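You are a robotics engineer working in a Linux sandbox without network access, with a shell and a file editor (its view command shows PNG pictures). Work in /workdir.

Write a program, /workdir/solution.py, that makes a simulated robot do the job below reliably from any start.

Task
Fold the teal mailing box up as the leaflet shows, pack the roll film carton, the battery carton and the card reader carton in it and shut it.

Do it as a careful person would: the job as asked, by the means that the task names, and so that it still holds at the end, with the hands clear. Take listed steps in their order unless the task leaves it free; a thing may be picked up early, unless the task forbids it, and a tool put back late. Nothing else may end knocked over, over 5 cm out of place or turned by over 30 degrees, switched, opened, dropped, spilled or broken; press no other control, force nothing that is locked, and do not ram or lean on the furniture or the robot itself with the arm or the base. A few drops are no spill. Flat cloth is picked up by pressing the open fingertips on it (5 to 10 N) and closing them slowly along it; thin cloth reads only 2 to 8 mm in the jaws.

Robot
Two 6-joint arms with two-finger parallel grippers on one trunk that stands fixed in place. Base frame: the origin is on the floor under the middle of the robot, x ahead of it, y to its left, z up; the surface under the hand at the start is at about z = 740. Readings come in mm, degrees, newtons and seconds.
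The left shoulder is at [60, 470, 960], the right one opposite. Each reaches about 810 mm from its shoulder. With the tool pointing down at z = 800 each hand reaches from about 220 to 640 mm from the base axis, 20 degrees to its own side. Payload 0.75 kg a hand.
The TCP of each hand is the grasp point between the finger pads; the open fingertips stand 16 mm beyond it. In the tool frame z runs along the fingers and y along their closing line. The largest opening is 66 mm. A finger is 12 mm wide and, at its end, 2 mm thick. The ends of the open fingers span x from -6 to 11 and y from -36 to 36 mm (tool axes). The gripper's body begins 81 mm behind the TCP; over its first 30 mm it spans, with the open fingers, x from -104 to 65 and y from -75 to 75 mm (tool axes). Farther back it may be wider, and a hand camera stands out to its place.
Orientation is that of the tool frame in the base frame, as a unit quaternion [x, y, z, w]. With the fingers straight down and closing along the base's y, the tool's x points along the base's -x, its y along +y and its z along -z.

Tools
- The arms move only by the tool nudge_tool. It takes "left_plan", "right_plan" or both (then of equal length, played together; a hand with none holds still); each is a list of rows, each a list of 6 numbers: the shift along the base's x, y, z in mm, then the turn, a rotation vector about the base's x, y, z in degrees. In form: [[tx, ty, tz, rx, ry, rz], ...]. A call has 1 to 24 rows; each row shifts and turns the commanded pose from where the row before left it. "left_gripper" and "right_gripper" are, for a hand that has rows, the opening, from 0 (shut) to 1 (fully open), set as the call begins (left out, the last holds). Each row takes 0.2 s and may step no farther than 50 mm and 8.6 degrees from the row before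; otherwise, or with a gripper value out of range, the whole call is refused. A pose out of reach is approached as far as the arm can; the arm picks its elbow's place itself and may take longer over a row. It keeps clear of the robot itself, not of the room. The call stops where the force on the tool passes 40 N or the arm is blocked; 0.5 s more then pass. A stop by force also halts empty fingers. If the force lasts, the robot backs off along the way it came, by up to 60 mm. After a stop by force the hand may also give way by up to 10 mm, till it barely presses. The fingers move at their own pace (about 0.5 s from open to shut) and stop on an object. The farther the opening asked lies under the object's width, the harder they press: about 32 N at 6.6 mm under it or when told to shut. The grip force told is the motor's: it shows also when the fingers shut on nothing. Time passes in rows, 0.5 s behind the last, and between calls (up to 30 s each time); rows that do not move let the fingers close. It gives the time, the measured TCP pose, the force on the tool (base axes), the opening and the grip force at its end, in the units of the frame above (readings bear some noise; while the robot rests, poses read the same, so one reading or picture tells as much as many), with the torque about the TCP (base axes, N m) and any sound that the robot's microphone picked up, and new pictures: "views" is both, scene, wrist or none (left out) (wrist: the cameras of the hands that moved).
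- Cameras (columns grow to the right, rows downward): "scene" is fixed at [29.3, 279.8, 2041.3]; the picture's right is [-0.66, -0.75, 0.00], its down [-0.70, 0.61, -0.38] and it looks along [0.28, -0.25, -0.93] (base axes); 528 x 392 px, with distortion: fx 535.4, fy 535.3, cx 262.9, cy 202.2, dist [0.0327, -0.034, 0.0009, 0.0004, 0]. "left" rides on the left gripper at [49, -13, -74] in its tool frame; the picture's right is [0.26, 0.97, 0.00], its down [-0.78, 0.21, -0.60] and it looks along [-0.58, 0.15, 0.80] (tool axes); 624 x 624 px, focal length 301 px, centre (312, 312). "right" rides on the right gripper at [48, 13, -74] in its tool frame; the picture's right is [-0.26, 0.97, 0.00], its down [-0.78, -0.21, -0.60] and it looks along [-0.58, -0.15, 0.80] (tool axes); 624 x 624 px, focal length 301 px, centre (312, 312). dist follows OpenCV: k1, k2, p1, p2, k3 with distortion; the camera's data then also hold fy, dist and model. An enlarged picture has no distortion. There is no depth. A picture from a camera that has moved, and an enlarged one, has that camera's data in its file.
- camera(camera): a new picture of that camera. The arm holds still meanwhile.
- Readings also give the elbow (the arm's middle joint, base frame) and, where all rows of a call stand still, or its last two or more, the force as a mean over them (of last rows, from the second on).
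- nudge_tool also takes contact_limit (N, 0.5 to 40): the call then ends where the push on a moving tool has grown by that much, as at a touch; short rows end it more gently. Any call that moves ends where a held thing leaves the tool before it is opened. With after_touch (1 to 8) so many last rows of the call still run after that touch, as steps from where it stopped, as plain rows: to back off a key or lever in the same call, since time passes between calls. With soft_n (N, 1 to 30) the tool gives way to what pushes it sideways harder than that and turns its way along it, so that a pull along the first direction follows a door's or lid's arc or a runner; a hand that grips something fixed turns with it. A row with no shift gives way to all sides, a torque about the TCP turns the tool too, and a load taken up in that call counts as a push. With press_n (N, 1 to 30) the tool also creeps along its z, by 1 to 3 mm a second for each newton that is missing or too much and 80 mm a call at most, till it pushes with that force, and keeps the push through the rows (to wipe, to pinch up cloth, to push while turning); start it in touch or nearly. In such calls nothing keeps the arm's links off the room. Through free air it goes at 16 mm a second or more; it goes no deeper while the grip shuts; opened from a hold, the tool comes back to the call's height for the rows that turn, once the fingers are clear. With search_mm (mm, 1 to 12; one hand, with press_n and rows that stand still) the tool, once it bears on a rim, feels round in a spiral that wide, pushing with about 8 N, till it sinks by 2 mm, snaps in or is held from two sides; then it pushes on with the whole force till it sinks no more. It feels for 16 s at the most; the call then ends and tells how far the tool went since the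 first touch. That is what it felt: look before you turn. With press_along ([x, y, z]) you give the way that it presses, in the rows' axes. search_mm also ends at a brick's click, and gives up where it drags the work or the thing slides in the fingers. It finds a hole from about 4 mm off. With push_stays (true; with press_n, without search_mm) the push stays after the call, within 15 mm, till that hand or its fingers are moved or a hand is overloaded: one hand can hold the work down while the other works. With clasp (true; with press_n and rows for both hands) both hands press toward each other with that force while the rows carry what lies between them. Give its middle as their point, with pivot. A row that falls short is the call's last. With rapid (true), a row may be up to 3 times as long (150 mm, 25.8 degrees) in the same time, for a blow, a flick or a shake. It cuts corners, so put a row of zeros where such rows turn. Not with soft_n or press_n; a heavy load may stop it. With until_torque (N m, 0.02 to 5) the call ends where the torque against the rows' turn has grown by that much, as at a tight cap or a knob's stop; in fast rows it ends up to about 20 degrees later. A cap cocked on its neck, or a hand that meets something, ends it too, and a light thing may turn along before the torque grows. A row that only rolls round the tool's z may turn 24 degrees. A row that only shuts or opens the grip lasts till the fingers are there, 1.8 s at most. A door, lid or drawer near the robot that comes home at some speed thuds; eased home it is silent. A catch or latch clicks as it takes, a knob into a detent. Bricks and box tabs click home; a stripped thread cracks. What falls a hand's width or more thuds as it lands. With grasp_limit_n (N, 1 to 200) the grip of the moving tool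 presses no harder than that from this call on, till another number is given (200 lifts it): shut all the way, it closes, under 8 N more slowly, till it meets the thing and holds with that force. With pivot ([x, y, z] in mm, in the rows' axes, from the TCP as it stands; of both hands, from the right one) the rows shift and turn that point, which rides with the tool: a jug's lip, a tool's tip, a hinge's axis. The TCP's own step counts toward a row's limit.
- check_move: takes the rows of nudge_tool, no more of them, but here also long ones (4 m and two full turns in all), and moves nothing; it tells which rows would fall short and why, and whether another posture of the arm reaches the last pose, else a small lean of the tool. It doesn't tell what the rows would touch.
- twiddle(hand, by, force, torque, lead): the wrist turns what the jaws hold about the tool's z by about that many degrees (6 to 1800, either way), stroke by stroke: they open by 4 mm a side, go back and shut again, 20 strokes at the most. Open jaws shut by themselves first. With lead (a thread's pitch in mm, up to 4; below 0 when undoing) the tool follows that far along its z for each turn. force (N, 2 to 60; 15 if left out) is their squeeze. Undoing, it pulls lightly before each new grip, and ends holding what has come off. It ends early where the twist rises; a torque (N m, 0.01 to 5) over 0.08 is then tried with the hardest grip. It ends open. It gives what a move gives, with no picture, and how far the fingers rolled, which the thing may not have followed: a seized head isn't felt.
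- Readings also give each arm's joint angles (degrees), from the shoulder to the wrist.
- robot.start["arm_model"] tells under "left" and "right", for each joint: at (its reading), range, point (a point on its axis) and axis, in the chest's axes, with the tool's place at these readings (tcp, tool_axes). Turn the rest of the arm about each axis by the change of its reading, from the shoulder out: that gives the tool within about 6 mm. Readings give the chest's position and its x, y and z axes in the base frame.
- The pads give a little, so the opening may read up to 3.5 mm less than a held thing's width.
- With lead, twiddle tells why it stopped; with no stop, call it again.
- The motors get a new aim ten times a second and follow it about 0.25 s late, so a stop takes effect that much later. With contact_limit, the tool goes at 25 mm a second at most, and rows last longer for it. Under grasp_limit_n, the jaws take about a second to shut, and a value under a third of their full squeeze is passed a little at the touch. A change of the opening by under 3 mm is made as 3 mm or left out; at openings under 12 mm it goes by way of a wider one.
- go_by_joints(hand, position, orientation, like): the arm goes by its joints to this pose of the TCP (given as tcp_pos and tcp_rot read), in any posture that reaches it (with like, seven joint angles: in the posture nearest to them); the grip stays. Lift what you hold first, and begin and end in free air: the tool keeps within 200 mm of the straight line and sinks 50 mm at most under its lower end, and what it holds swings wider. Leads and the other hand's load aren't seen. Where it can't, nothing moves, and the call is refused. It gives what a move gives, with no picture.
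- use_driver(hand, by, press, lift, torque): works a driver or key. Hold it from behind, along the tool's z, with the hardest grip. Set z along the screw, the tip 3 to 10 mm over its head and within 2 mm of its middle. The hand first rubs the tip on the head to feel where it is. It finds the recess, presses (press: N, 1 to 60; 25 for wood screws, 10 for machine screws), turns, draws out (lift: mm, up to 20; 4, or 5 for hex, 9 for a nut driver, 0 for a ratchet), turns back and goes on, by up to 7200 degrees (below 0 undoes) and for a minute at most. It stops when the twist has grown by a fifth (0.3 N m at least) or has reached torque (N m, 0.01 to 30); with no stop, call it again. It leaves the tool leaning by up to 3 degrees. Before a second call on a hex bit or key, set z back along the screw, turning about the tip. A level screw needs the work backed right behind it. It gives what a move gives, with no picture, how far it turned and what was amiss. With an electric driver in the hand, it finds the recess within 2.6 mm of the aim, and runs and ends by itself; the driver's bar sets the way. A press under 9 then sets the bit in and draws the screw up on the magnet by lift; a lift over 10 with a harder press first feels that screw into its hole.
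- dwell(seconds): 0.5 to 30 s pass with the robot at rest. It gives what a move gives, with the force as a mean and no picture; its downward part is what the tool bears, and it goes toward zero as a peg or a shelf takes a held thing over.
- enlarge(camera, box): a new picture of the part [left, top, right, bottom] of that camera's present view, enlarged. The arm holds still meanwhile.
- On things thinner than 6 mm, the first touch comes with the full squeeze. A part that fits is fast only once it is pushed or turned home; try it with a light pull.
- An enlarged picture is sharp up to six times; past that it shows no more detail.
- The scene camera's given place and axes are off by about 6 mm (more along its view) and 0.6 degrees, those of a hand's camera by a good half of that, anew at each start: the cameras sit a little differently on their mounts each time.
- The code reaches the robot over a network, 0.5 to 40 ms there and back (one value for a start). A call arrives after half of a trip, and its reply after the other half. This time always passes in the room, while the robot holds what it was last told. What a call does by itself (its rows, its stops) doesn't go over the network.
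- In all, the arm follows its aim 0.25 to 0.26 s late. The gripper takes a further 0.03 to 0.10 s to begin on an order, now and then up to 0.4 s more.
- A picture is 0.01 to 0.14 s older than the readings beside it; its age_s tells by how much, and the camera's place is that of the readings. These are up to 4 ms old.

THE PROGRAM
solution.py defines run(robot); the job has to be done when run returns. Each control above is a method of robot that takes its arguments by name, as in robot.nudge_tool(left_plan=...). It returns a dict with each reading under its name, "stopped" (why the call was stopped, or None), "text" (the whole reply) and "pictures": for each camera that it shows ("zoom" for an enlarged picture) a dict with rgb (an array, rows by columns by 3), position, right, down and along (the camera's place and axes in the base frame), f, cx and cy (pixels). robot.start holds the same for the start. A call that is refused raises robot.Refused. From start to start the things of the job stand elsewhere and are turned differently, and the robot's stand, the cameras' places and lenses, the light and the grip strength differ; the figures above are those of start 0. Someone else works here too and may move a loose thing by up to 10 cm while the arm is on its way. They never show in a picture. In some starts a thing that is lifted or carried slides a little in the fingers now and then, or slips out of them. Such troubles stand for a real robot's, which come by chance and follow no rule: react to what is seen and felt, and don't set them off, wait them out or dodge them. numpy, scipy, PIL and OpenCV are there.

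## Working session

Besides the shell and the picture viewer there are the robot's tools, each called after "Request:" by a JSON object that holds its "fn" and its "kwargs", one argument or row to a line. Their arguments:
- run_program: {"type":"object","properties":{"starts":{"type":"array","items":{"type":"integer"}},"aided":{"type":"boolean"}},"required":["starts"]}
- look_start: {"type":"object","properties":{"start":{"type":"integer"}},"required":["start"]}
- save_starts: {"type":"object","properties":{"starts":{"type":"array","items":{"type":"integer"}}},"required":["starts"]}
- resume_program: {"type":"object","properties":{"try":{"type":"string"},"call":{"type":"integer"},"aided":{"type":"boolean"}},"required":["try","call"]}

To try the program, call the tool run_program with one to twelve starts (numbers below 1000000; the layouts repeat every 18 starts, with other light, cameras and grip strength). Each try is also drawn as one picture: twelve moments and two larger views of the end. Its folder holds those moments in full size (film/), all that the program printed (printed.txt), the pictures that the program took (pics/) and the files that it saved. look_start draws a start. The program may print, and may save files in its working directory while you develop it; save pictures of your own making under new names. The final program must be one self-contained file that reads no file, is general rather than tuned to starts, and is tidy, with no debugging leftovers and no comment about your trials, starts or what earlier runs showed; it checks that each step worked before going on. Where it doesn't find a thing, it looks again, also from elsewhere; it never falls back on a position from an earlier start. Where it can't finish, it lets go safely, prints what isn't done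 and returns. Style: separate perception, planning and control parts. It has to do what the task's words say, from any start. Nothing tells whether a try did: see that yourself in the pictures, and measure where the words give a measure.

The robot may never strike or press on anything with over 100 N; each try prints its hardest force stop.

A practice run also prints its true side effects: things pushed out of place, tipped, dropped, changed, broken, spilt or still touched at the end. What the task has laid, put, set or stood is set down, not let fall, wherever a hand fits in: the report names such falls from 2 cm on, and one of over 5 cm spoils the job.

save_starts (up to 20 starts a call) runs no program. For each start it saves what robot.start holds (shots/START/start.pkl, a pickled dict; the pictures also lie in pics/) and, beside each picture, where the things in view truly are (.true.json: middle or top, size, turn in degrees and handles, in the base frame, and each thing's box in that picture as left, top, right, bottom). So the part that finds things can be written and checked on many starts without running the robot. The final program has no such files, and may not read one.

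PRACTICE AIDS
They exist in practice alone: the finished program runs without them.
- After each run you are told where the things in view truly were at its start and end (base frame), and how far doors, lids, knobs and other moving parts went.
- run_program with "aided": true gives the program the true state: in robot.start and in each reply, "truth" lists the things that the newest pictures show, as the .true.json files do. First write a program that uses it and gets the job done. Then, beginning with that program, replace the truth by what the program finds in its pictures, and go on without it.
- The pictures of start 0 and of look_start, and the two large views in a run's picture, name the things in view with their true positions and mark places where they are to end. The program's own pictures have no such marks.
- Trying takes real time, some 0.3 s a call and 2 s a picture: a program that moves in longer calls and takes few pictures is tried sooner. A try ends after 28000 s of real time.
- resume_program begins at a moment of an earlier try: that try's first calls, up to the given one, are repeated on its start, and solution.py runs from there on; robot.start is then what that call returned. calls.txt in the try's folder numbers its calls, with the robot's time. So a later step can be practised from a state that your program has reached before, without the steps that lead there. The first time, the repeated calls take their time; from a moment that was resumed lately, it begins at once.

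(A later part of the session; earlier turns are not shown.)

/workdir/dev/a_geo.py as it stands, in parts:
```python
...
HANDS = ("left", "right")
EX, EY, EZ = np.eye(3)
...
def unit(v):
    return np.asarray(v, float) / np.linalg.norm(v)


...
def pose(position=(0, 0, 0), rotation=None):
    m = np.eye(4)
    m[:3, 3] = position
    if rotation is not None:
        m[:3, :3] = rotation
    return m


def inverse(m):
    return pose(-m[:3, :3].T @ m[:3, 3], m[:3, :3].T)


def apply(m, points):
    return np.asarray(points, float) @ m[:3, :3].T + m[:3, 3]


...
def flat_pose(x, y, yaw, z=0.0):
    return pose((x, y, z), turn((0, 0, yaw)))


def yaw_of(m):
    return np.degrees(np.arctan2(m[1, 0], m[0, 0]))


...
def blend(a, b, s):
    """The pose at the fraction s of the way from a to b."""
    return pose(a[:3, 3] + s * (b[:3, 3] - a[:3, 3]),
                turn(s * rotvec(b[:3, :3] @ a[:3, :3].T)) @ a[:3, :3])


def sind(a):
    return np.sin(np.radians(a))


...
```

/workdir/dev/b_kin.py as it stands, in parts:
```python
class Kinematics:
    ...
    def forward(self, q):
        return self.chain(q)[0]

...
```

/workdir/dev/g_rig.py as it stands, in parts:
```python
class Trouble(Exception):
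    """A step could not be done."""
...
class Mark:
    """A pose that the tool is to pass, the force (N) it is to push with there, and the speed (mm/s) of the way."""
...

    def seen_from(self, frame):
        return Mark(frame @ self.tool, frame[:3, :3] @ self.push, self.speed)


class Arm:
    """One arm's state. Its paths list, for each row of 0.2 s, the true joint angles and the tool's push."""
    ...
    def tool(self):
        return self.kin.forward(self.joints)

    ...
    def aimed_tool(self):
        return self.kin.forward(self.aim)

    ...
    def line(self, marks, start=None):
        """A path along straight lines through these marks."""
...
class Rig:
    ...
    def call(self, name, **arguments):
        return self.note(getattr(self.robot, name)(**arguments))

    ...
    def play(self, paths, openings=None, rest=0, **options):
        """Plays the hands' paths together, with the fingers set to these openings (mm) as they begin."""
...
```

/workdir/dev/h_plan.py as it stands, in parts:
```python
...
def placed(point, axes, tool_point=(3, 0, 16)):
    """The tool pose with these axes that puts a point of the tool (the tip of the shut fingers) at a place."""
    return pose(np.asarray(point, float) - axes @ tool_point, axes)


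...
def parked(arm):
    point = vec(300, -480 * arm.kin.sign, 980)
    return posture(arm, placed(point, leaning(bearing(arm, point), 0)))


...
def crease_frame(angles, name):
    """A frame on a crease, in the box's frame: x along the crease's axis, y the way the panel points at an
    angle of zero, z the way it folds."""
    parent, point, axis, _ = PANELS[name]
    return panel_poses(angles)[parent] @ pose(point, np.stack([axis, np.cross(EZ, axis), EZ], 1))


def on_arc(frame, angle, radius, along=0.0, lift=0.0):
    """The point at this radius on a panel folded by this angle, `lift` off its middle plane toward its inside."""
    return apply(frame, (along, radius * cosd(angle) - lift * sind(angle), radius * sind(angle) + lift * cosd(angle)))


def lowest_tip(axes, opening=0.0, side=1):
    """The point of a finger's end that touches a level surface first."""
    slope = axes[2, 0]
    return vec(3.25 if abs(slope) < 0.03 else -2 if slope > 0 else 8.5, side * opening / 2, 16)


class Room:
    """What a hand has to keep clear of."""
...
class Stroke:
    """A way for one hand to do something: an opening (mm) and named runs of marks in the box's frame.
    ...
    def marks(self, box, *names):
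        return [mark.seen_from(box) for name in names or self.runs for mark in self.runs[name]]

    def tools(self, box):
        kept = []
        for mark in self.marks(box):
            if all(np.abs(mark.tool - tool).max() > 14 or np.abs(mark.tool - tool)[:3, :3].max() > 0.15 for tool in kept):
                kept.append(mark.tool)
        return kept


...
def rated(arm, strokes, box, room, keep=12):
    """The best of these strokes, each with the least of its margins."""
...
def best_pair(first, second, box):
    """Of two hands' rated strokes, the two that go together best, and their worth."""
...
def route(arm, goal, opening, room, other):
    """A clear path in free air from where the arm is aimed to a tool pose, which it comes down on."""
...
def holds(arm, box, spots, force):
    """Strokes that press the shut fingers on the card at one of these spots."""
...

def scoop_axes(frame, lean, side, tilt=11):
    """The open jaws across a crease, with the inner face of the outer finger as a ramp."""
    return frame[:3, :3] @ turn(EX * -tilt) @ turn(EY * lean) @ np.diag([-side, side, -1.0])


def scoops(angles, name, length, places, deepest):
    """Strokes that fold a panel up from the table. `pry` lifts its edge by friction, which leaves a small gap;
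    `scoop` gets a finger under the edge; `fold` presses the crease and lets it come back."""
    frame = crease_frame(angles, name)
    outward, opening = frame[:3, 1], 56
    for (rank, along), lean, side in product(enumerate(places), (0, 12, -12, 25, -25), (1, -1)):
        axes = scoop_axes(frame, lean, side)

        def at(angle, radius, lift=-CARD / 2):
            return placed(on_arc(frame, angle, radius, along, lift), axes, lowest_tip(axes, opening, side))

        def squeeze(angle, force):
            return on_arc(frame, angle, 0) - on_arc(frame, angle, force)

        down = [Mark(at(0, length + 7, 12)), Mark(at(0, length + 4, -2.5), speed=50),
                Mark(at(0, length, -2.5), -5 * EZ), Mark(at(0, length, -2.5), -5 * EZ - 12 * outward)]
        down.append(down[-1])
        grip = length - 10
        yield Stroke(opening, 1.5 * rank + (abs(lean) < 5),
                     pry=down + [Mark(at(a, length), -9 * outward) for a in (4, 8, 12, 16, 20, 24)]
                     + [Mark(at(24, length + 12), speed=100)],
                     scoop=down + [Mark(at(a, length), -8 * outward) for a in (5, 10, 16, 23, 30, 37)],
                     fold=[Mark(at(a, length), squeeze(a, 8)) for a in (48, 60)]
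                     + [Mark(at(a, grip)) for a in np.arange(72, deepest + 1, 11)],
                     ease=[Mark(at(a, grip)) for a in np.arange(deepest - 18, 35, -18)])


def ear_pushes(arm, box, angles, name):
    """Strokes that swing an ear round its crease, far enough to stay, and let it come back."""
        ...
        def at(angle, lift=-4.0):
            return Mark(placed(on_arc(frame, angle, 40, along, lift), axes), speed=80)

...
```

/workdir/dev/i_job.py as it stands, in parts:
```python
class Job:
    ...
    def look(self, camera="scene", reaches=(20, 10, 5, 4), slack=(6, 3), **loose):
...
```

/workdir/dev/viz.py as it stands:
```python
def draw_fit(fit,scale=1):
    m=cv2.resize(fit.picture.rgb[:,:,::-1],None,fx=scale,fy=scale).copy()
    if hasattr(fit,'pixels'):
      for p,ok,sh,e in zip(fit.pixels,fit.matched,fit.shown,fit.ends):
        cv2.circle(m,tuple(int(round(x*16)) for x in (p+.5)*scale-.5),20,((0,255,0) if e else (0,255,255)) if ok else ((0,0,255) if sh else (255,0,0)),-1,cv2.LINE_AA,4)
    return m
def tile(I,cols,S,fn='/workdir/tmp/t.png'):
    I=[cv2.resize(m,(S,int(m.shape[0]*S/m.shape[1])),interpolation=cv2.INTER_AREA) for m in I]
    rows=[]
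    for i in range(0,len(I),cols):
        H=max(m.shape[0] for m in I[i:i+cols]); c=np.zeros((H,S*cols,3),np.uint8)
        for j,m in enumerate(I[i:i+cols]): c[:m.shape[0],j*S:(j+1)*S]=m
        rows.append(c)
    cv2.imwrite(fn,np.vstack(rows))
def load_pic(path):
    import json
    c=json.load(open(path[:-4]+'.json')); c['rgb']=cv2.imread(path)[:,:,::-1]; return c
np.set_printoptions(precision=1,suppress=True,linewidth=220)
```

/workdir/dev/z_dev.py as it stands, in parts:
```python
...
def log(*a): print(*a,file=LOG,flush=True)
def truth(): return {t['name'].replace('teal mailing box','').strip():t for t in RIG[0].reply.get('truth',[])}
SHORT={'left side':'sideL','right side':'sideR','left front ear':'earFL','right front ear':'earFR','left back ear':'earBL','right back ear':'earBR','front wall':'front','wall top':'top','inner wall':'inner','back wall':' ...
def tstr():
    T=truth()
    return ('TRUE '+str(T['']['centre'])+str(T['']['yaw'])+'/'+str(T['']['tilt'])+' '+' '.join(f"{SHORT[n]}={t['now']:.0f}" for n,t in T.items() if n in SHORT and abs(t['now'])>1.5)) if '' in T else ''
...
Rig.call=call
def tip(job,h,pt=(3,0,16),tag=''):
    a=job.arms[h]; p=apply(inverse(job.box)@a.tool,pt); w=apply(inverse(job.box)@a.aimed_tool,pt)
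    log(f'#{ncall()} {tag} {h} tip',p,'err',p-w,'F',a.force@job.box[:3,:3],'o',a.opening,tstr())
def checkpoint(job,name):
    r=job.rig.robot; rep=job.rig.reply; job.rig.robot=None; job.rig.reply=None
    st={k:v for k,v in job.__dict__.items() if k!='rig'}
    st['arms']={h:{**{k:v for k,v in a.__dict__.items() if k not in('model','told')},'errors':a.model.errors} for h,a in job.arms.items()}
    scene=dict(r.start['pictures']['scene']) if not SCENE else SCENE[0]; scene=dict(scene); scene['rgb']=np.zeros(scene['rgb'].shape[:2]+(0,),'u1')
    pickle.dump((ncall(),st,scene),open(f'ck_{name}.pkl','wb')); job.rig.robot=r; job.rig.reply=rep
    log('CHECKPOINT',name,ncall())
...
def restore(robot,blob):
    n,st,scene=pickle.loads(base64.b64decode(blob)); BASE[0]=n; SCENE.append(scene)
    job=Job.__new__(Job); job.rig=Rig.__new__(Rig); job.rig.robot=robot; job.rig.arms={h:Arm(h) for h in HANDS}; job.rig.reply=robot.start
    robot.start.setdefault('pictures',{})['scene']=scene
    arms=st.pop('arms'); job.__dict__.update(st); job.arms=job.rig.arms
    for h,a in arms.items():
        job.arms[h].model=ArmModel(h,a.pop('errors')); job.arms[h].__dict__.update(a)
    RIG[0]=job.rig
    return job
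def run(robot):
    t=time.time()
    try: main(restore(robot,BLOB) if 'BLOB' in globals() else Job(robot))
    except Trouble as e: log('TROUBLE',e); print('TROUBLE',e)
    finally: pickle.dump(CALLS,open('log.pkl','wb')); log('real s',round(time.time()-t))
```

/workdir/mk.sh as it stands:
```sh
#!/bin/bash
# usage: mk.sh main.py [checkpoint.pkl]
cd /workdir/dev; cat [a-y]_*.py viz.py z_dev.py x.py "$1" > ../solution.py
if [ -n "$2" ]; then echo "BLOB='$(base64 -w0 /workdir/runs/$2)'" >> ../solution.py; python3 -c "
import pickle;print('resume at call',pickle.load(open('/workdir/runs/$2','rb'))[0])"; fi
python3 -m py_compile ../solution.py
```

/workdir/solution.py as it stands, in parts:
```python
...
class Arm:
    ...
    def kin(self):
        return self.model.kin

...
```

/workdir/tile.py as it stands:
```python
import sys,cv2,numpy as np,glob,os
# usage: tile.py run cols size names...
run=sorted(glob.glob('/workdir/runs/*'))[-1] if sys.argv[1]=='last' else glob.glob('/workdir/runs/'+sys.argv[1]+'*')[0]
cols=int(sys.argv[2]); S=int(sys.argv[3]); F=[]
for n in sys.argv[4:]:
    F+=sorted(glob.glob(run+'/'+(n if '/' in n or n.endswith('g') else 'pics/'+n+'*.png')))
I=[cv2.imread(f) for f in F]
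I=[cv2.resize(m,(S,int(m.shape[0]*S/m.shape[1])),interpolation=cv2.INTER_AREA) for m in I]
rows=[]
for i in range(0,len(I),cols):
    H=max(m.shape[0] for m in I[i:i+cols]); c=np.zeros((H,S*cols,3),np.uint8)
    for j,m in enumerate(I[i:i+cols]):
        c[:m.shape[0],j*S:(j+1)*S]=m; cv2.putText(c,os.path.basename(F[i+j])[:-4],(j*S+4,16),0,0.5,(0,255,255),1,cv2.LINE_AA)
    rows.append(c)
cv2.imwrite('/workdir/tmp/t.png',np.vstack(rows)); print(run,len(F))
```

```bash
cd /workdir; cat > dev/j_work.py <<'E'
class Work(Job):
    def room(self):
        return Room(self.box, self.angles)

    def other(self, hand):
        return HANDS[1 - HANDS.index(hand)]

    def reach(self, hand, stroke, *runs):
        """Brings a hand through free air to where a stroke begins."""
        path = route(self.arms[hand], stroke.marks(self.box, *runs)[0].tool, stroke.opening, self.room(),
                     self.arms[self.other(hand)])
        self.rig.play({hand: path}, {hand: stroke.opening})

    def perform(self, hand, stroke, *runs, rest=0):
        self.rig.play({hand: self.arms[hand].line(stroke.marks(self.box, *runs))}, rest=rest)

    def rise(self, *hands, by=70):
        paths = {}
        for hand in hands:
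            arm = self.arms[hand]
            here = arm.aimed_tool.copy()
            here[:2, 3] = arm.tool[:2, 3]
            paths[hand] = arm.line([Mark(here), Mark(pose(by * EZ) @ here)])
        self.rig.play(paths)

    def park(self, hand):
        arm = self.arms[hand]
        self.rig.play({hand: route(arm, arm.kin.forward(parked(arm)), 0, self.room(), self.arms[self.other(hand)])})

    def drag(self, goal):
        """Slides the card over the table under the fingertips of both hands."""
        for _ in range(3):
            shift = inverse(self.box) @ goal
            if np.linalg.norm(shift[:2, 3]) < 5 and abs(yaw_of(shift)) < 2:
                return
            stages = [blend(self.box, goal, s) for s in np.linspace(0, 1, 4)]
            choices = {hand: rated(arm, drags(arm, stages, self.angles), np.eye(4), self.room(), 30)
                       for hand, arm in self.arms.items()}
            worth, *strokes = best_pair(*choices.values(), np.eye(4))
            if worth == -np.inf:
                raise Trouble("the hands can't slide the card")
            strokes = dict(zip(HANDS, strokes))
            for hand, stroke in strokes.items():
                stroke = stroke.seen_from(inverse(self.box))
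                self.reach(hand, stroke)
                self.perform(hand, stroke, "press")
            paths = {hand: self.arms[hand].line(stroke.marks(np.eye(4), "slide")) for hand, stroke in strokes.items()}
            self.rig.play(paths, rest=1)
            self.box = goal
            self.rise(*HANDS)
            self.look(slack=(10, 4), reaches=(40, 20, 10, 5, 4))

    def team(self, strokes, spots, force=25):
        """The working hand, its stroke, and the stroke by which the other hand holds the card down."""
        best, room = (-np.inf,), self.room()
        for hand, arm in self.arms.items():
            helper = self.arms[self.other(hand)]
            work = rated(arm, strokes(arm), self.box, room)
            if work:
                found = best_pair(work, rated(helper, holds(helper, self.box, spots, force), self.box, room, 40), self.box)
                best = max(best, (*found, hand), key=lambda choice: choice[0])
        if best[0] == -np.inf:
            raise Trouble("no way for the hands to share the work")
        log('team', best[3], round(best[0], 1))
        return best[3], best[1], best[2]

    def hold(self, hand, stroke):
        self.reach(hand, stroke)
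        self.perform(hand, stroke)

    def get_under(self, hand, stroke):
        arm = self.arms[hand]
        self.reach(hand, stroke)
        for attempt in range(4):
            free = arm.opening
            self.perform(hand, stroke, "scoop", rest=1)
            tip(self, hand, tag='scoop')
            if arm.opening > free + 0.6:
                return
            self.perform(hand, stroke, "back")
        raise Trouble("the finger doesn't get under the card")

    def fold_side(self, name):
        spots = [(0, -45), (0, 45), (40 if name == "sideL" else -40, -45)]
        hand, stroke, holding = self.team(lambda arm: scoops(self.angles, name, 53.3, (0, -25, 25, -45, 45), 150), spots)
        self.hold(self.other(hand), holding)
        self.get_under(hand, stroke)
        self.perform(hand, stroke, "fold", rest=1)
        tip(self, hand, tag='fold')
        self.perform(hand, stroke, "ease")
        self.angles[name] = 68
        self.rise(*HANDS)
        self.look(**{name: 15})

    def fold_ear(self, name):
        end = -1 if name[3] == "F" else 1
        spots = [(0, -end * 45), (0, -100), (0, -150), (0, 100), (0, 160)]
        hand, stroke, holding = self.team(lambda arm: ear_pushes(arm, self.box, self.angles, name), spots)
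        self.hold(self.other(hand), holding)
        self.reach(hand, stroke)
        self.perform(hand, stroke, "fold", rest=1)
        tip(self, hand, tag='fold')
        self.perform(hand, stroke, "ease")
        self.angles[name] = 70
        self.rise(*HANDS)
        self.look(**{name: 15})


E
python3 - <<'E'
import re
s=open('/workdir/dev/h_plan.py').read()
s=s.replace('''    def tools(self, box):
        kept''','''    def seen_from(self, frame):
        return Stroke(self.opening, self.cost, **{name: self.marks(frame, name) for name in self.runs})

    def tools(self, box):
        kept''')
s=s.replace('''def scoop_axes(''','''def drags(arm, stages, angles, force=9):
    """Strokes, in the base frame, that press a fingertip on the card and slide it through these poses."""
    box = stages[0]
    own = -arm.kin.sign * np.sign(box[1, 1])
    spots = [(0, 100), (0, 160), (0, 45)] if own > 0 else [(0, -45), (0, -100)]
    for stroke in holds(arm, box, spots, force):
        last = stroke.runs["press"][-1]
        way = [(stage @ last.tool)[:3, 3] for stage in stages]
        pull = 0.5 * force * unit(way[-1] - way[0] + 1e-6)
        yield Stroke(0, stroke.cost, press=stroke.marks(box),
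                     slide=[Mark(stage @ last.tool, last.push + pull, 80) for stage in stages] + [last.seen_from(stages[-1])])


def scoop_axes(''')
s=s.replace('''                     pry=down + [Mark(at(a, length), -9 * outward) for a in (4, 8, 12, 16, 20, 24)]
                     + [Mark(at(24, length + 12), speed=100)],
                     scoop=down + [Mark(at(a, length), -8 * outward) for a in (5, 10, 16, 23, 30, 37)],
''','''                     scoop=down + [Mark(at(a, length), -9 * outward) for a in (4, 8, 12, 17, 23, 30, 36)],
                     back=[Mark(at(36, length + 16), speed=100)],
''')
open('/workdir/dev/h_plan.py','w').write(s+"\n\n\n")
s=open('/workdir/dev/z_dev.py').read()
s=s.replace("job=Job.__new__(Job)","job=Work.__new__(Work)").replace("else Job(robot)","else Work(robot)")
s=s.replace("def tip(job,h,pt=(3,0,16),tag=''):\n    a=job.arms[h];","def tip(job,h,pt=(3,0,16),tag=''):\n    a=job.arms[h];")
s=s.replace("    except Trouble as e:","    except Trouble as e:",1)
open('/workdir/dev/z_dev.py','w').write(s)
E
cat > dev/x.py <<'E'
def now(name): return [t for n,t in truth().items() if SHORT.get(n)==name][0]['now']
def station(job,x,y,yaw): return flat_pose(x,y,yaw,job.box[2,3])
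E
cat > dev/m1.py <<'E'
def main(job):
    job.drag(station(job,308,155,7)); checkpoint(job,'a')
    job.fold_side('sideR'); checkpoint(job,'b')
    job.drag(station(job,395,155,7)); checkpoint(job,'c')
    job.fold_side('sideL'); checkpoint(job,'d')
    job.drag(station(job,365,170,0)); checkpoint(job,'e')
    for e in ('earFL','earFR','earBL','earBR'):
        job.fold_ear(e); checkpoint(job,e)
E
./mk.sh m1.py 006_start5/ck_survey.pkl
```

```text
resume at call 19
```

```bash
cd /workdir; python3 - <<'E'
s=open('/workdir/dev/j_work.py').read()
s=s.replace("            stages = [blend(self.box, goal, s) for s in np.linspace(0, 1, 4)]\n","            steps = int((np.linalg.norm(shift[:2, 3]) + 2.5 * abs(yaw_of(shift))) / 15) + 1\n            stages = [blend(self.box, goal, s) for s in np.linspace(0, 1, steps + 1)]\n")
open('/workdir/dev/j_work.py','w').write(s)
s=open('/workdir/dev/h_plan.py').read()
s=s.replace("last.push + pull, 80)","last.push + pull)")
open('/workdir/dev/h_plan.py','w').write(s)
E
./mk.sh m1.py 006_start5/ck_survey.pkl
```

```text
resume at call 19
```

Request:
{"fn": "resume_program", "kwargs": {
  "try": "006_start5",
  "call": 19,
  "aided": true
}}

```text
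start 5: the program ran to its end; ended at 176 s after 53 calls; force stops 0; side effects: order box is still touched; picture: runs/013_start5/film.png
truly, at the start (base frame, mm): teal mailing box middle [352.0, 77.0, 741.0], turned -2.0 degrees; roll film carton middle [536.0, -252.0, 762.0], turned 82.0 degrees; teal mailing box inside top [352.0, 79.0, 743.0], turned -2.0 degrees; battery carton middle [453.0, -230.0, 759.0], turned 73.0 degrees; card reader carton middle [369.0, -217.0, 758.0], turned 81.0 degrees; teal mailing box front wall middle [348.0, -21.0, 741.0], turned to -0.0 degrees (shut 90.0, open 0.0); teal mailing box wall top middle [347.0, -51.0, 741.0], turned to -0.0 degrees (shut 90.0, open 0.0); teal mailing box left side middle [239.0, 82.0, 741.0], turned to -0.0 degrees (shut 90.0, open 0.0); teal mailing box right side middle [465.0, 73.0, 741.0], turned to -0.0 degrees (shut 90.0, open 0.0); teal mailing box back wall middle [356.0, 176.0, 741.0], turned to -0.0 degrees (shut 90.0, open 0.0); teal mailing box inner wall middle [345.0, -80.0, 741.0], turned to -0.0 degrees (shut 90.0, open 0.0); teal mailing box left front ear middle [235.0, -15.0, 741.0], turned to -0.0 degrees (shut 90.0, open 0.0); teal mailing box right front ear middle [461.0, -25.0, 741.0], turned to -0.0 degrees (shut 90.0, open 0.0); teal mailing box left back ear middle [243.0, 180.0, 741.0], turned to 0.0 degrees (shut 90.0, open 0.0); teal mailing box right back ear middle [469.0, 170.0, 741.0], turned to 0.0 degrees (shut 90.0, open 0.0); mail order leaflet middle [633.0, 101.0, 873.0], turned -103.0 degrees
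truly, at the end (base frame, mm): teal mailing box middle [388.0, 150.0, 741.0], turned 9.0 degrees; roll film carton middle [536.0, -252.0, 762.0], turned 82.0 degrees; teal mailing box inside top [388.0, 152.0, 743.0], turned 9.0 degrees; battery carton middle [453.0, -230.0, 759.0], turned 73.0 degrees; card reader carton middle [369.0, -217.0, 758.0], turned 81.0 degrees; teal mailing box back wall middle [373.0, 247.0, 741.0], turned to 0.2 degrees (shut 90.0, open 0.0); teal mailing box left side middle [276.0, 133.0, 742.0], turned to 0.1 degrees (shut 90.0, open 0.0); teal mailing box left front ear middle [291.0, 36.0, 742.0], turned to 0.0 degrees (shut 90.0, open 0.0); teal mailing box right side middle [484.0, 165.0, 766.0], turned to 68.0 degrees (shut 90.0, open 0.0); teal mailing box right back ear middle [469.0, 261.0, 766.0], turned to -1.0 degrees (shut 90.0, open 0.0); teal mailing box left back ear middle [262.0, 229.0, 742.0], turned to 0.2 degrees (shut 90.0, open 0.0); teal mailing box lid middle [359.0, 339.0, 742.0], turned to -0.2 degrees (shut 90.0, open 0.0); teal mailing box front wall middle [403.0, 53.0, 742.0], turned to 0.2 degrees (shut 90.0, open 0.0); teal mailing box wall top middle [408.0, 23.0, 742.0], turned to 0.5 degrees (shut 90.0, open 0.0); teal mailing box right front ear middle [499.0, 68.0, 766.0], turned to -1.0 degrees (shut 90.0, open 0.0); teal mailing box right lid wing middle [460.0, 358.0, 742.0], turned to 0.1 degrees (shut 90.0, open 0.0)
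truly, parts that move: teal mailing box front wall turns from 90 (shut) to 0 (open) degrees: -0 at the start, -0.1 to 0.2 on the way, 0.2 at the end; teal mailing box wall top turns from 90 (shut) to 0 (open) degrees: -0 at the start, -0 to 0.5 on the way, 0.5 at the end; teal mailing box left side turns from 90 (shut) to 0 (open) degrees: -0 at the start, -0 to 0.2 on the way, 0.1 at the end; teal mailing box right side turns from 90 (shut) to 0 (open) degrees: -0 at the start, -0 to 136.1 on the way, 68 at the end; teal mailing box back wall turns from 90 (shut) to 0 (open) degrees: -0 at the start, -0 to 0.2 on the way, 0.2 at the end; teal mailing box inner wall turns from 90 (shut) to 0 (open) degrees: -0 at the start, -0 to -0 on the way, 0 at the end; teal mailing box left front ear turns from 90 (shut) to 0 (open) degrees: -0 at the start, -0 to 0.1 on the way, 0 at the end; teal mailing box right front ear turns from 90 (shut) to 0 (open) degrees: -0 at the start, -2.6 to 0.1 on the way, -1 at the end
TROUBLE the finger doesn't get under the card
```

```bash
cd /workdir; cut -c1-220 runs/013_start5/log.txt; python3 tile.py last 3 520 'fits/*.jpg'
```

```text
#26 fit scene share 0.93 n 285 box [315.6 148.9 739.5] 6.6  TRUE [313.0, 145.0, 742.0]6.0/0 
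#35 fit scene share 0.96 n 266 box [310.3 153.5 739.5] 6.7  TRUE [307.0, 150.0, 742.0]6.0/0 
CHECKPOINT a 35
team left 12.0
#39 scoop left tip [91.2 -5.7 37.1] err [-12.2  -0.7  -2.1] F [ 6.9 -6.6 -5.7] o 55.8 TRUE [307.0, 149.0, 741.0]6.0/0 sideR=6
#41 scoop left tip [97.5 -3.6 39. ] err [-6.   1.4 -0.3] F [12.1 -5.  -5.9] o 56.8 TRUE [307.0, 149.0, 741.0]6.0/0 sideR=42
#42 fold left tip [29.8 -6.7 38.8] err [ 6.7 -1.7  6.1] F [ 3.8 -0.   9.1] o 56.0 TRUE [306.0, 149.0, 741.0]6.0/0 sideR=136 earFR=-3 earBR=-3
#45 fit scene share 0.76 n 278 box [310.  153.1 739.5] 6.9 sideR=69 TRUE [307.0, 149.0, 742.0]7.0/0 sideR=69
CHECKPOINT b 45
#53 fit scene share 0.95 n 326 box [383.7 155.4 739.5] 9.0 sideR=68 TRUE [380.0, 151.0, 742.0]8.0/0 sideR=68
#60 fit scene share 0.94 n 326 box [390.7 153.  739.5] 8.6 sideR=68 TRUE [387.0, 148.0, 742.0]8.0/0 sideR=68
CHECKPOINT c 60
team right 5.2
#65 scoop right tip [-88.5 -24.7  43.3] err [15.  -4.3  4.3] F [-1.3 -0.6 -5.8] o 55.8 TRUE [388.0, 149.0, 741.0]8.0/0 sideR=68
#67 scoop right tip [-88.3 -25.4  43. ] err [15.1 -4.9  3.9] F [-1.3 -0.9 -6. ] o 55.8 TRUE [388.0, 149.0, 741.0]9.0/0 sideR=68
#69 scoop right tip [-88.  -25.1  42.4] err [15.4 -4.6  3.3] F [-1.3 -1.6 -6.1] o 55.8 TRUE [388.0, 150.0, 741.0]9.0/0 sideR=68
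#71 scoop right tip [-87.6 -25.3  42.5] err [15.8 -4.8  3.4] F [-1.2 -0.4 -5.2] o 55.8 TRUE [388.0, 150.0, 741.0]9.0/0 sideR=68
TROUBLE the finger doesn't get under the card
real s 199
/workdir/runs/013_start5 5
```

View /workdir/runs/013_start5/film.png

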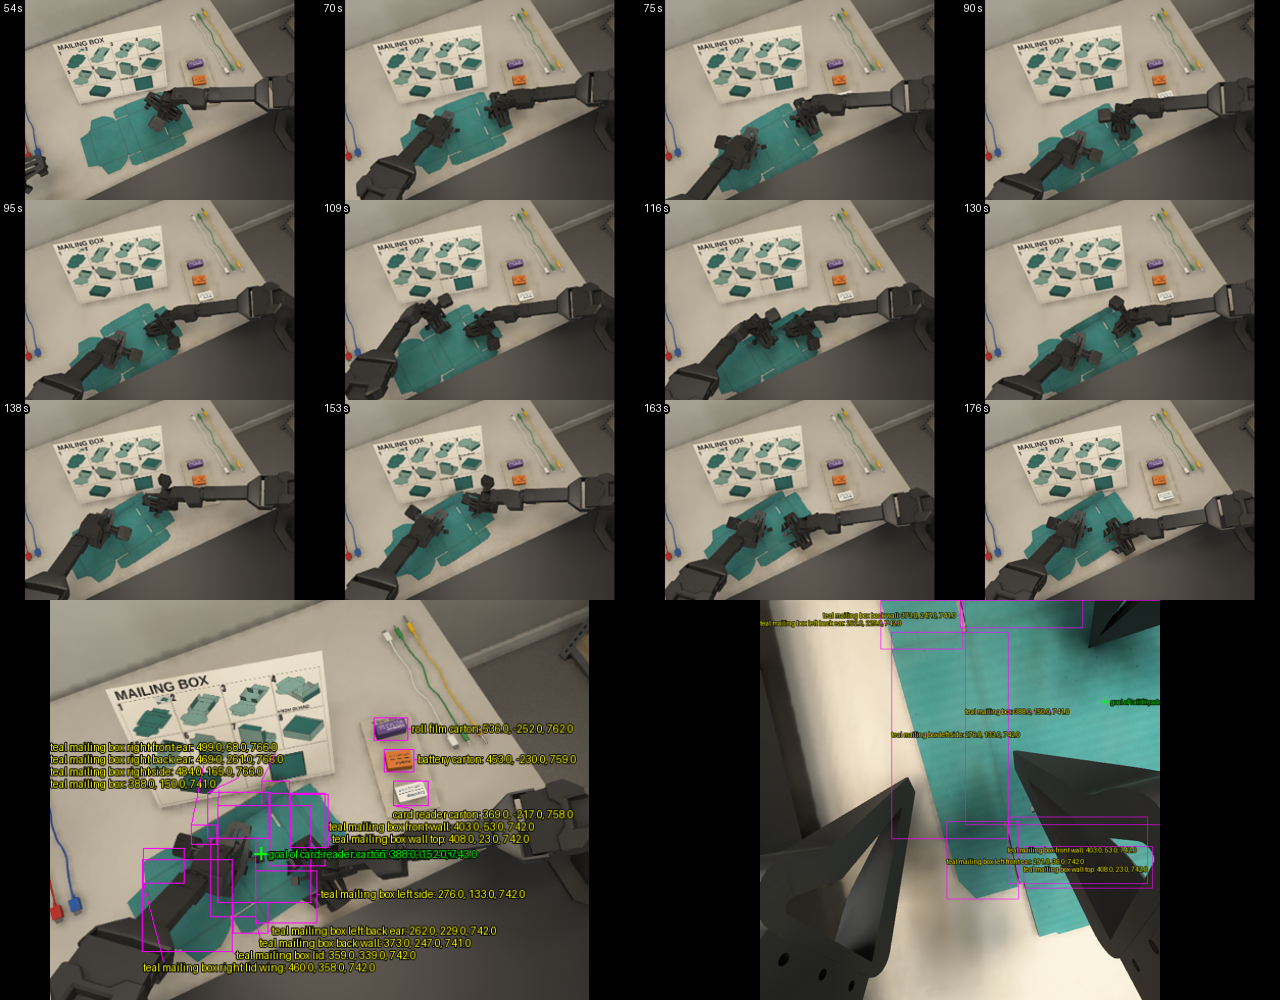

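```bash
cd /workdir; cat > dev/m2.py <<'E'
def stepwise(job,hand,stroke,run,pics=(),pt=None):
    a=job.arms[hand]
    for i,m in enumerate(stroke.marks(job.box,run)):
        job.rig.play({hand:a.line([m])},rest=1,**({'views':'wrist'} if i in pics else {})); tip(job,hand,pt if pt is not None else (3,0,16),tag=f'{run}{i}')
def main(job):
    name='sideL'; spots = [(0, -45), (0, 45), (40, -45)]
    hand, stroke, holding = job.team(lambda arm: scoops(job.angles, name, 53.3, (0, -25, 25, -45, 45), 150), spots)
    job.hold(job.other(hand), holding); job.reach(hand,stroke)
    T=stroke.runs['scoop'][0].tool; log(T, job.arms[hand].joints)
    pt=lowest_tip(T[:3,:3],56,-np.sign(T[0,1]))
    stepwise(job,hand,stroke,'scoop',(0,1,2,3,6),pt)
E
./mk.sh m2.py 013_start5/ck_c.pkl
```

```text
resume at call 60
```

Request:
{"fn": "resume_program", "kwargs": {
  "try": "013_start5",
  "call": 60,
  "aided": true
}}

```text
start 5: the program ran to its end; ended at 172 s after 16 calls; force stops 0; side effects: order box is still touched; picture: runs/014_start5/film.png
truly, at the start (base frame, mm): teal mailing box middle [352.0, 77.0, 741.0], turned -2.0 degrees; roll film carton middle [536.0, -252.0, 762.0], turned 82.0 degrees; teal mailing box inside top [352.0, 79.0, 743.0], turned -2.0 degrees; battery carton middle [453.0, -230.0, 759.0], turned 73.0 degrees; card reader carton middle [369.0, -217.0, 758.0], turned 81.0 degrees; teal mailing box front wall middle [348.0, -21.0, 741.0], turned to -0.0 degrees (shut 90.0, open 0.0); teal mailing box wall top middle [347.0, -51.0, 741.0], turned to -0.0 degrees (shut 90.0, open 0.0); teal mailing box left side middle [239.0, 82.0, 741.0], turned to -0.0 degrees (shut 90.0, open 0.0); teal mailing box right side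 middle [465.0, 73.0, 741.0], turned to -0.0 degrees (shut 90.0, open 0.0); teal mailing box back wall middle [356.0, 176.0, 741.0], turned to -0.0 degrees (shut 90.0, open 0.0); teal mailing box inner wall middle [345.0, -80.0, 741.0], turned to -0.0 degrees (shut 90.0, open 0.0); teal mailing box left front ear middle [235.0, -15.0, 741.0], turned to -0.0 degrees (shut 90.0, open 0.0); teal mailing box right front ear middle [461.0, -25.0, 741.0], turned to -0.0 degrees (shut 90.0, open 0.0); teal mailing box left back ear middle [243.0, 180.0, 741.0], turned to 0.0 degrees (shut 90.0, open 0.0); teal mailing box right back ear middle [469.0, 170.0, 741.0], turned to 0.0 degrees (shut 90.0, open 0.0); mail order leaflet middle [633.0, 101.0, 873.0], turned -103.0 degrees
truly, at the end (base frame, mm): teal mailing box middle [388.0, 150.0, 741.0], turned 8.0 degrees; roll film carton middle [536.0, -252.0, 762.0], turned 82.0 degrees; teal mailing box inside top [388.0, 151.0, 743.0], turned 8.0 degrees; battery carton middle [453.0, -230.0, 759.0], turned 73.0 degrees; card reader carton middle [369.0, -217.0, 758.0], turned 81.0 degrees; teal mailing box back wall middle [373.0, 247.0, 741.0], turned to 0.1 degrees (shut 90.0, open 0.0); teal mailing box left side middle [276.0, 133.0, 742.0], turned to 0.1 degrees (shut 90.0, open 0.0); teal mailing box left front ear middle [291.0, 36.0, 742.0], turned to 0.0 degrees (shut 90.0, open 0.0); teal mailing box right side middle [483.0, 164.0, 766.0], turned to 68.0 degrees (shut 90.0, open 0.0); teal mailing box right back ear middle [469.0, 260.0, 766.0], turned to -1.0 degrees (shut 90.0, open 0.0); teal mailing box front wall middle [402.0, 52.0, 742.0], turned to 0.0 degrees (shut 90.0, open 0.0); teal mailing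 box left back ear middle [262.0, 229.0, 742.0], turned to 0.2 degrees (shut 90.0, open 0.0); teal mailing box wall top middle [407.0, 23.0, 742.0], turned to 0.5 degrees (shut 90.0, open 0.0); teal mailing box lid middle [360.0, 339.0, 742.0], turned to -0.1 degrees (shut 90.0, open 0.0); teal mailing box inner wall middle [411.0, -6.0, 742.0], turned to 0.0 degrees (shut 90.0, open 0.0); teal mailing box right front ear middle [498.0, 67.0, 766.0], turned to -1.0 degrees (shut 90.0, open 0.0)
truly, parts that move: teal mailing box front wall turns from 90 (shut) to 0 (open) degrees: -0 at the start, -0.1 to -0 on the way, 0 at the end; teal mailing box wall top turns from 90 (shut) to 0 (open) degrees: -0 at the start, -0 to 0.5 on the way, 0.5 at the end; teal mailing box left side turns from 90 (shut) to 0 (open) degrees: -0 at the start, -0 to 11.2 on the way, 0.1 at the end; teal mailing box right side turns from 90 (shut) to 0 (open) degrees: -0 at the start, -0 to 136.1 on the way, 68 at the end; teal mailing box back wall turns from 90 (shut) to 0 (open) degrees: -0 at the start, -0 to 0.1 on the way, 0.1 at the end; teal mailing box inner wall turns from 90 (shut) to 0 (open) degrees: -0 at the start, -0 to -0 on the way, 0 at the end; teal mailing box left front ear turns from 90 (shut) to 0 (open) degrees: -0 at the start, -0 to 0.1 on the way, 0 at the end; teal mailing box right front ear turns from 90 (shut) to 0 (open) degrees: -0 at the start, -2.6 to 0.1 on the way, -1 at the end
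```

```bash
cd /workdir; cut -c1-220 runs/014_start5/log.txt; ls runs/014_start5/pics; python3 tile.py last 3 520 '*right'
```

```text
team right 5.2
[[  -0.1    1.     0.2 -122.2]
 [   0.9    0.     0.4  -29.9]
 [   0.4    0.2   -0.9   33.9]
 [   0.     0.     0.     1. ]] [ 68.6  49.7  71.6   6.3  31.7 142.9]
#65 scoop0 right tip [-146.7  -24.6   14.8] err [0.1 0.4 1.3] F [0.3 1.8 3.7] o 55.8 TRUE [387.0, 149.0, 741.0]8.0/0 sideR=68
#66 scoop1 right tip [-143.4  -25.3    1.1] err [ 0.4 -0.3  2.1] F [ -8.  -12.1   7. ] o 56.0 TRUE [387.0, 149.0, 741.0]8.0/0 sideR=68
#67 scoop2 right tip [-143.   -25.2    0.9] err [-3.2 -0.2  1.9] F [-6.6 -8.9  9.7] o 56.0 TRUE [387.0, 149.0, 741.0]8.0/0 sideR=68
#68 scoop3 right tip [-137.3  -26.5    1.8] err [ 2.5 -1.5  2.8] F [-8.9 -0.8 -1.8] o 58.0 TRUE [388.0, 149.0, 741.0]8.0/0 sideR=68
#69 scoop4 right tip [-137.   -26.3    2. ] err [ 2.8 -1.3  3. ] F [-8.2 -0.9 -0.9] o 58.0 TRUE [388.0, 149.0, 741.0]8.0/0 sideR=68
#70 scoop5 right tip [-137.3  -26.3    1.9] err [ 2.5 -1.3 -1.8] F [-4.5  1.3 -7.1] o 57.6 TRUE [388.0, 149.0, 741.0]8.0/0 sideR=68
#71 scoop6 right tip [-137.4  -26.     4. ] err [ 2.1 -1.  -3.4] F [-6.7 -1.8 -7.5] o 57.2 TRUE [388.0, 149.0, 741.0]8.0/0 sideL=3 sideR=68
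#72 scoop7 right tip [-136.8  -26.1    6.9] err [ 2.1 -1.1 -4.2] F [-3.4  4.7 -8.6] o 57.6 TRUE [388.0, 149.0, 741.0]8.0/0 sideL=6 sideR=68
#73 scoop8 right tip [-136.6  -25.7   11.8] err [ 1.4 -0.7 -3.9] F [-4.   4.3 -9.5] o 57.4 TRUE [388.0, 149.0, 741.0]8.0/0 sideL=11 sideR=68
#74 scoop9 right tip [-121.3  -29.4   24.4] err [14.9 -4.4  3.5] F [ 0.  -0.4 -4.5] o 55.8 TRUE [388.0, 150.0, 741.0]8.0/0 sideR=68
#75 scoop10 right tip [-118.3  -28.7   30.2] err [15.1 -3.7  3.4] F [-1.3 -0.8 -5.3] o 55.8 TRUE [388.0, 150.0, 741.0]8.0/0 sideR=68
#76 scoop11 right tip [-115.   -28.9   34.6] err [15.5 -3.9  3. ] F [-1.2 -0.4 -6. ] o 55.8 TRUE [388.0, 150.0, 741.0]8.0/0 sideR=68
real s 43
084_zoom.json
084_zoom.png
090_right.json
090_right.png
091_right.json
091_right.png
092_right.json
092_right.png
094_right.json
094_right.png
097_right.json
097_right.png
/workdir/runs/014_start5 5
```

View /workdir/tmp/t.png

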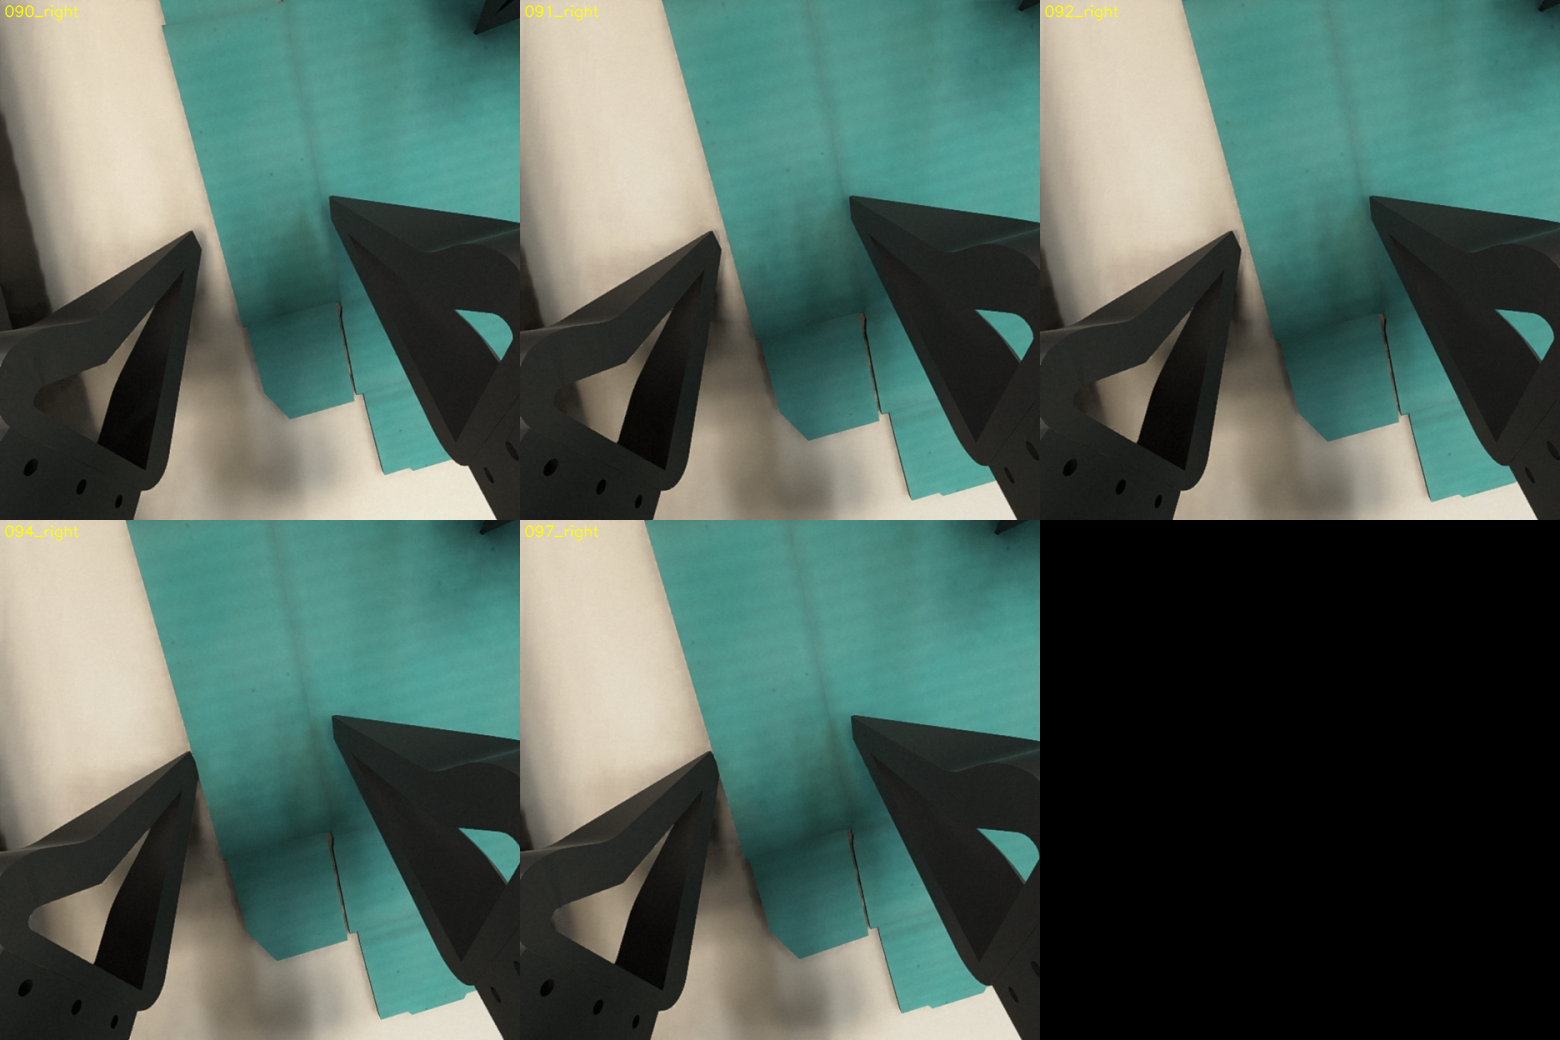

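```bash
cd /workdir; cat >> dev/x.py <<'E'
def stepwise(job,hand,stroke,run,pics=(),pt=None):
    a=job.arms[hand]
    for i,m in enumerate(stroke.marks(job.box,run)):
        job.rig.play({hand:a.line([m])},rest=1,**({'views':'wrist'} if i in pics else {})); tip(job,hand,pt if pt is not None else (3,0,16),tag=f'{run}{i}')
def mv(job,hand,marks,rest=1,**kw):
    job.rig.play({hand:job.arms[hand].line([m.seen_from(job.box) for m in marks])},rest=rest,**kw)
def where(job,h,pt): return apply(inverse(job.box)@job.arms[h].tool,pt)
E
cat > dev/m2.py <<'E'
def main(job):
    name='sideL'; spots = [(0, -45), (0, 45), (40, -45)]
    hand, stroke, holding = job.team(lambda arm: scoops(job.angles, name, 53.3, (0, -25, 25, -45, 45), 150), spots, 30)
    job.hold(job.other(hand), holding); job.reach(hand,stroke)
    T=stroke.runs['scoop'][0].tool; axes=T[:3,:3]; a=job.arms[hand]
    pt=lowest_tip(axes,56,-np.sign(T[0,1])); F=crease_frame(job.angles,name); out=F[:3,1]; L=53.3
    at=lambda an,r,lift=-1.5: placed(on_arc(F,an,r,25,lift),axes,pt)
    for down,inw,n in ((5,9,3),(12,9,3),(12,14,3),(12,14,1),(12,18,3),(18,14,3),(12,6,3)):
        mv(job,hand,[Mark(at(0,L+7,10)),Mark(at(0,L+4,-2.5),speed=50),Mark(at(0,L,-2.5),-down*EZ),Mark(at(0,L,-2.5),-down*EZ-(inw+0.5*down)*out)],rest=2)
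        p0=where(job,hand,pt); o0=a.opening; f0=a.force@job.box[:3,:3]
        mv(job,hand,[Mark(at(0,L,-2.5),-2*EZ-inw*out)]+[Mark(at(x,L),-inw*out) for x in np.linspace(0,12,n+1)[1:]],rest=0)
        p1=where(job,hand,pt); t1=now(name); o1=a.opening; f1=a.force@job.box[:3,:3]
        job.rig.call('dwell',seconds=1); p2=where(job,hand,pt); t2=now(name)
        log(down,inw,n,'start',p0,o0,f0,'lift',p1,t1,o1,f1,'slip %.1f'%(p1[2]-p0[2]-L*sind(t1)),'later %.1f'%(p2[2]-p0[2]-L*sind(t2)),tstr())
        mv(job,hand,[Mark(at(6,L+12))],rest=0)
E
./mk.sh m2.py 013_start5/ck_c.pkl
```

```text
resume at call 60
```

Request:
{"fn": "resume_program", "kwargs": {
  "try": "013_start5",
  "call": 60,
  "aided": true
}}

```text
start 5: the program ran to its end; ended at 203 s after 32 calls; force stops 0; side effects: order box is still touched; picture: runs/015_start5/film.png
truly, at the start (base frame, mm): teal mailing box middle [352.0, 77.0, 741.0], turned -2.0 degrees; roll film carton middle [536.0, -252.0, 762.0], turned 82.0 degrees; teal mailing box inside top [352.0, 79.0, 743.0], turned -2.0 degrees; battery carton middle [453.0, -230.0, 759.0], turned 73.0 degrees; card reader carton middle [369.0, -217.0, 758.0], turned 81.0 degrees; teal mailing box front wall middle [348.0, -21.0, 741.0], turned to -0.0 degrees (shut 90.0, open 0.0); teal mailing box wall top middle [347.0, -51.0, 741.0], turned to -0.0 degrees (shut 90.0, open 0.0); teal mailing box left side middle [239.0, 82.0, 741.0], turned to -0.0 degrees (shut 90.0, open 0.0); teal mailing box right side middle [465.0, 73.0, 741.0], turned to -0.0 degrees (shut 90.0, open 0.0); teal mailing box back wall middle [356.0, 176.0, 741.0], turned to -0.0 degrees (shut 90.0, open 0.0); teal mailing box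 inner wall middle [345.0, -80.0, 741.0], turned to -0.0 degrees (shut 90.0, open 0.0); teal mailing box left front ear middle [235.0, -15.0, 741.0], turned to -0.0 degrees (shut 90.0, open 0.0); teal mailing box right front ear middle [461.0, -25.0, 741.0], turned to -0.0 degrees (shut 90.0, open 0.0); teal mailing box left back ear middle [243.0, 180.0, 741.0], turned to 0.0 degrees (shut 90.0, open 0.0); teal mailing box right back ear middle [469.0, 170.0, 741.0], turned to 0.0 degrees (shut 90.0, open 0.0); mail order leaflet middle [633.0, 101.0, 873.0], turned -103.0 degrees
truly, at the end (base frame, mm): teal mailing box middle [390.0, 153.0, 741.0], turned 8.0 degrees; roll film carton middle [536.0, -252.0, 762.0], turned 82.0 degrees; teal mailing box inside top [390.0, 155.0, 743.0], turned 8.0 degrees; battery carton middle [453.0, -230.0, 759.0], turned 73.0 degrees; card reader carton middle [369.0, -217.0, 758.0], turned 81.0 degrees; teal mailing box left side middle [278.0, 137.0, 742.0], turned to 0.8 degrees (shut 90.0, open 0.0); teal mailing box back wall middle [376.0, 251.0, 742.0], turned to 0.3 degrees (shut 90.0, open 0.0); teal mailing box left back ear middle [264.0, 234.0, 742.0], turned to 0.2 degrees (shut 90.0, open 0.0); teal mailing box right side middle [486.0, 167.0, 766.0], turned to 67.9 degrees (shut 90.0, open 0.0); teal mailing box right back ear middle [472.0, 264.0, 766.0], turned to -1.0 degrees (shut 90.0, open 0.0); teal mailing box left front ear middle [292.0, 41.0, 742.0], turned to 0.0 degrees (shut 90.0, open 0.0); teal mailing box lid middle [363.0, 343.0, 742.0], turned to -0.3 degrees (shut 90.0, open 0.0); teal mailing box front wall middle [404.0, 56.0, 742.0], turned to 0.5 degrees (shut 90.0, open 0.0); teal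 mailing box right front ear middle [500.0, 71.0, 766.0], turned to -1.0 degrees (shut 90.0, open 0.0); teal mailing box wall top middle [408.0, 27.0, 742.0], turned to 0.4 degrees (shut 90.0, open 0.0); teal mailing box right lid wing middle [463.0, 360.0, 742.0], turned to 0.1 degrees (shut 90.0, open 0.0)
truly, parts that move: teal mailing box front wall turns from 90 (shut) to 0 (open) degrees: -0 at the start, -0 to 0.5 on the way, 0.5 at the end; teal mailing box wall top turns from 90 (shut) to 0 (open) degrees: -0 at the start, -0 to 0.5 on the way, 0.4 at the end; teal mailing box left side turns from 90 (shut) to 0 (open) degrees: -0 at the start, -0 to 7.3 on the way, 0.8 at the end; teal mailing box right side turns from 90 (shut) to 0 (open) degrees: -0 at the start, -0 to 68 on the way, 67.9 at the end; teal mailing box back wall turns from 90 (shut) to 0 (open) degrees: -0 at the start, -0 to 0.3 on the way, 0.3 at the end; teal mailing box inner wall turns from 90 (shut) to 0 (open) degrees: -0 at the start, -0 to -0 on the way, 0 at the end; teal mailing box left front ear turns from 90 (shut) to 0 (open) degrees: -0 at the start, -0 to 0.1 on the way, 0 at the end; teal mailing box right front ear turns from 90 (shut) to 0 (open) degrees: -0 at the start, -1 to -0 on the way, -1 at the end
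```

```bash
cd /workdir; cut -c1-220 runs/015_start5/log.txt
```

```text
team right 5.2
5 9 3 start [-137.8   25.1    3. ] 58.2 [-9.6 -3.2 -1.7] lift [-137.8   25.7    7.7] 6.4 57.2 [-3.9  5.3 -7.5] slip -1.2 later -1.6 TRUE [387.0, 149.0, 741.0]8.0/0 sideL=7 sideR=68
12 9 3 start [-137.    21.9    1.8] 58.8 [-10.8   0.    1.1] lift [-137.4   23.8    5.1] 4.8 57.8 [ 0.1 11.  -8.2] slip -1.1 later -1.2 TRUE [387.0, 150.0, 741.0]8.0/0 sideL=6 sideR=68
12 14 3 start [-135.9   23.     1.5] 59.6 [-7.1 11.5  5. ] lift [-136.1   23.1    6.2] 5.8 58.2 [-8.7  0.1 -8. ] slip -0.6 later -1.4 TRUE [388.0, 151.0, 741.0]8.0/0 sideL=7 sideR=68
12 14 1 start [-135.4   22.3    2.1] 59.6 [-13.    2.5   1.4] lift [-135.7   22.2    4.7] 4.2 59.0 [-11.7  -2.3  -7.1] slip -1.3 later -1.3 TRUE [388.0, 152.0, 741.0]8.0/0 sideL=6 sideR=68
12 18 3 start [-133.8   23.4    2.3] 59.8 [-13.5   4.    2. ] lift [-134.2   23.5    5.5] 5.5 58.8 [-9.3  2.3 -8.5] slip -1.9 later -1.7 TRUE [390.0, 153.0, 741.0]8.0/0 sideL=7 sideR=68
18 14 3 start [-133.8   22.1    1.7] 59.2 [-16.3  -2.6   8.1] lift [-134.3   22.3    3.2] 2.9 58.4 [-3.2 10.3 -8.4] slip -1.2 later -1.3 TRUE [390.0, 153.0, 741.0]8.0/0 sideL=5 sideR=68
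12 6 3 start [-134.5   21.1    1.9] 57.2 [-16.4 -19.7   2.1] lift [-135.2   21.8    5.3] 5.6 56.4 [-5.2 -1.  -7.4] slip -1.8 later -1.5 TRUE [390.0, 153.0, 741.0]8.0/0 sideL=7 sideR=68
real s 95
```

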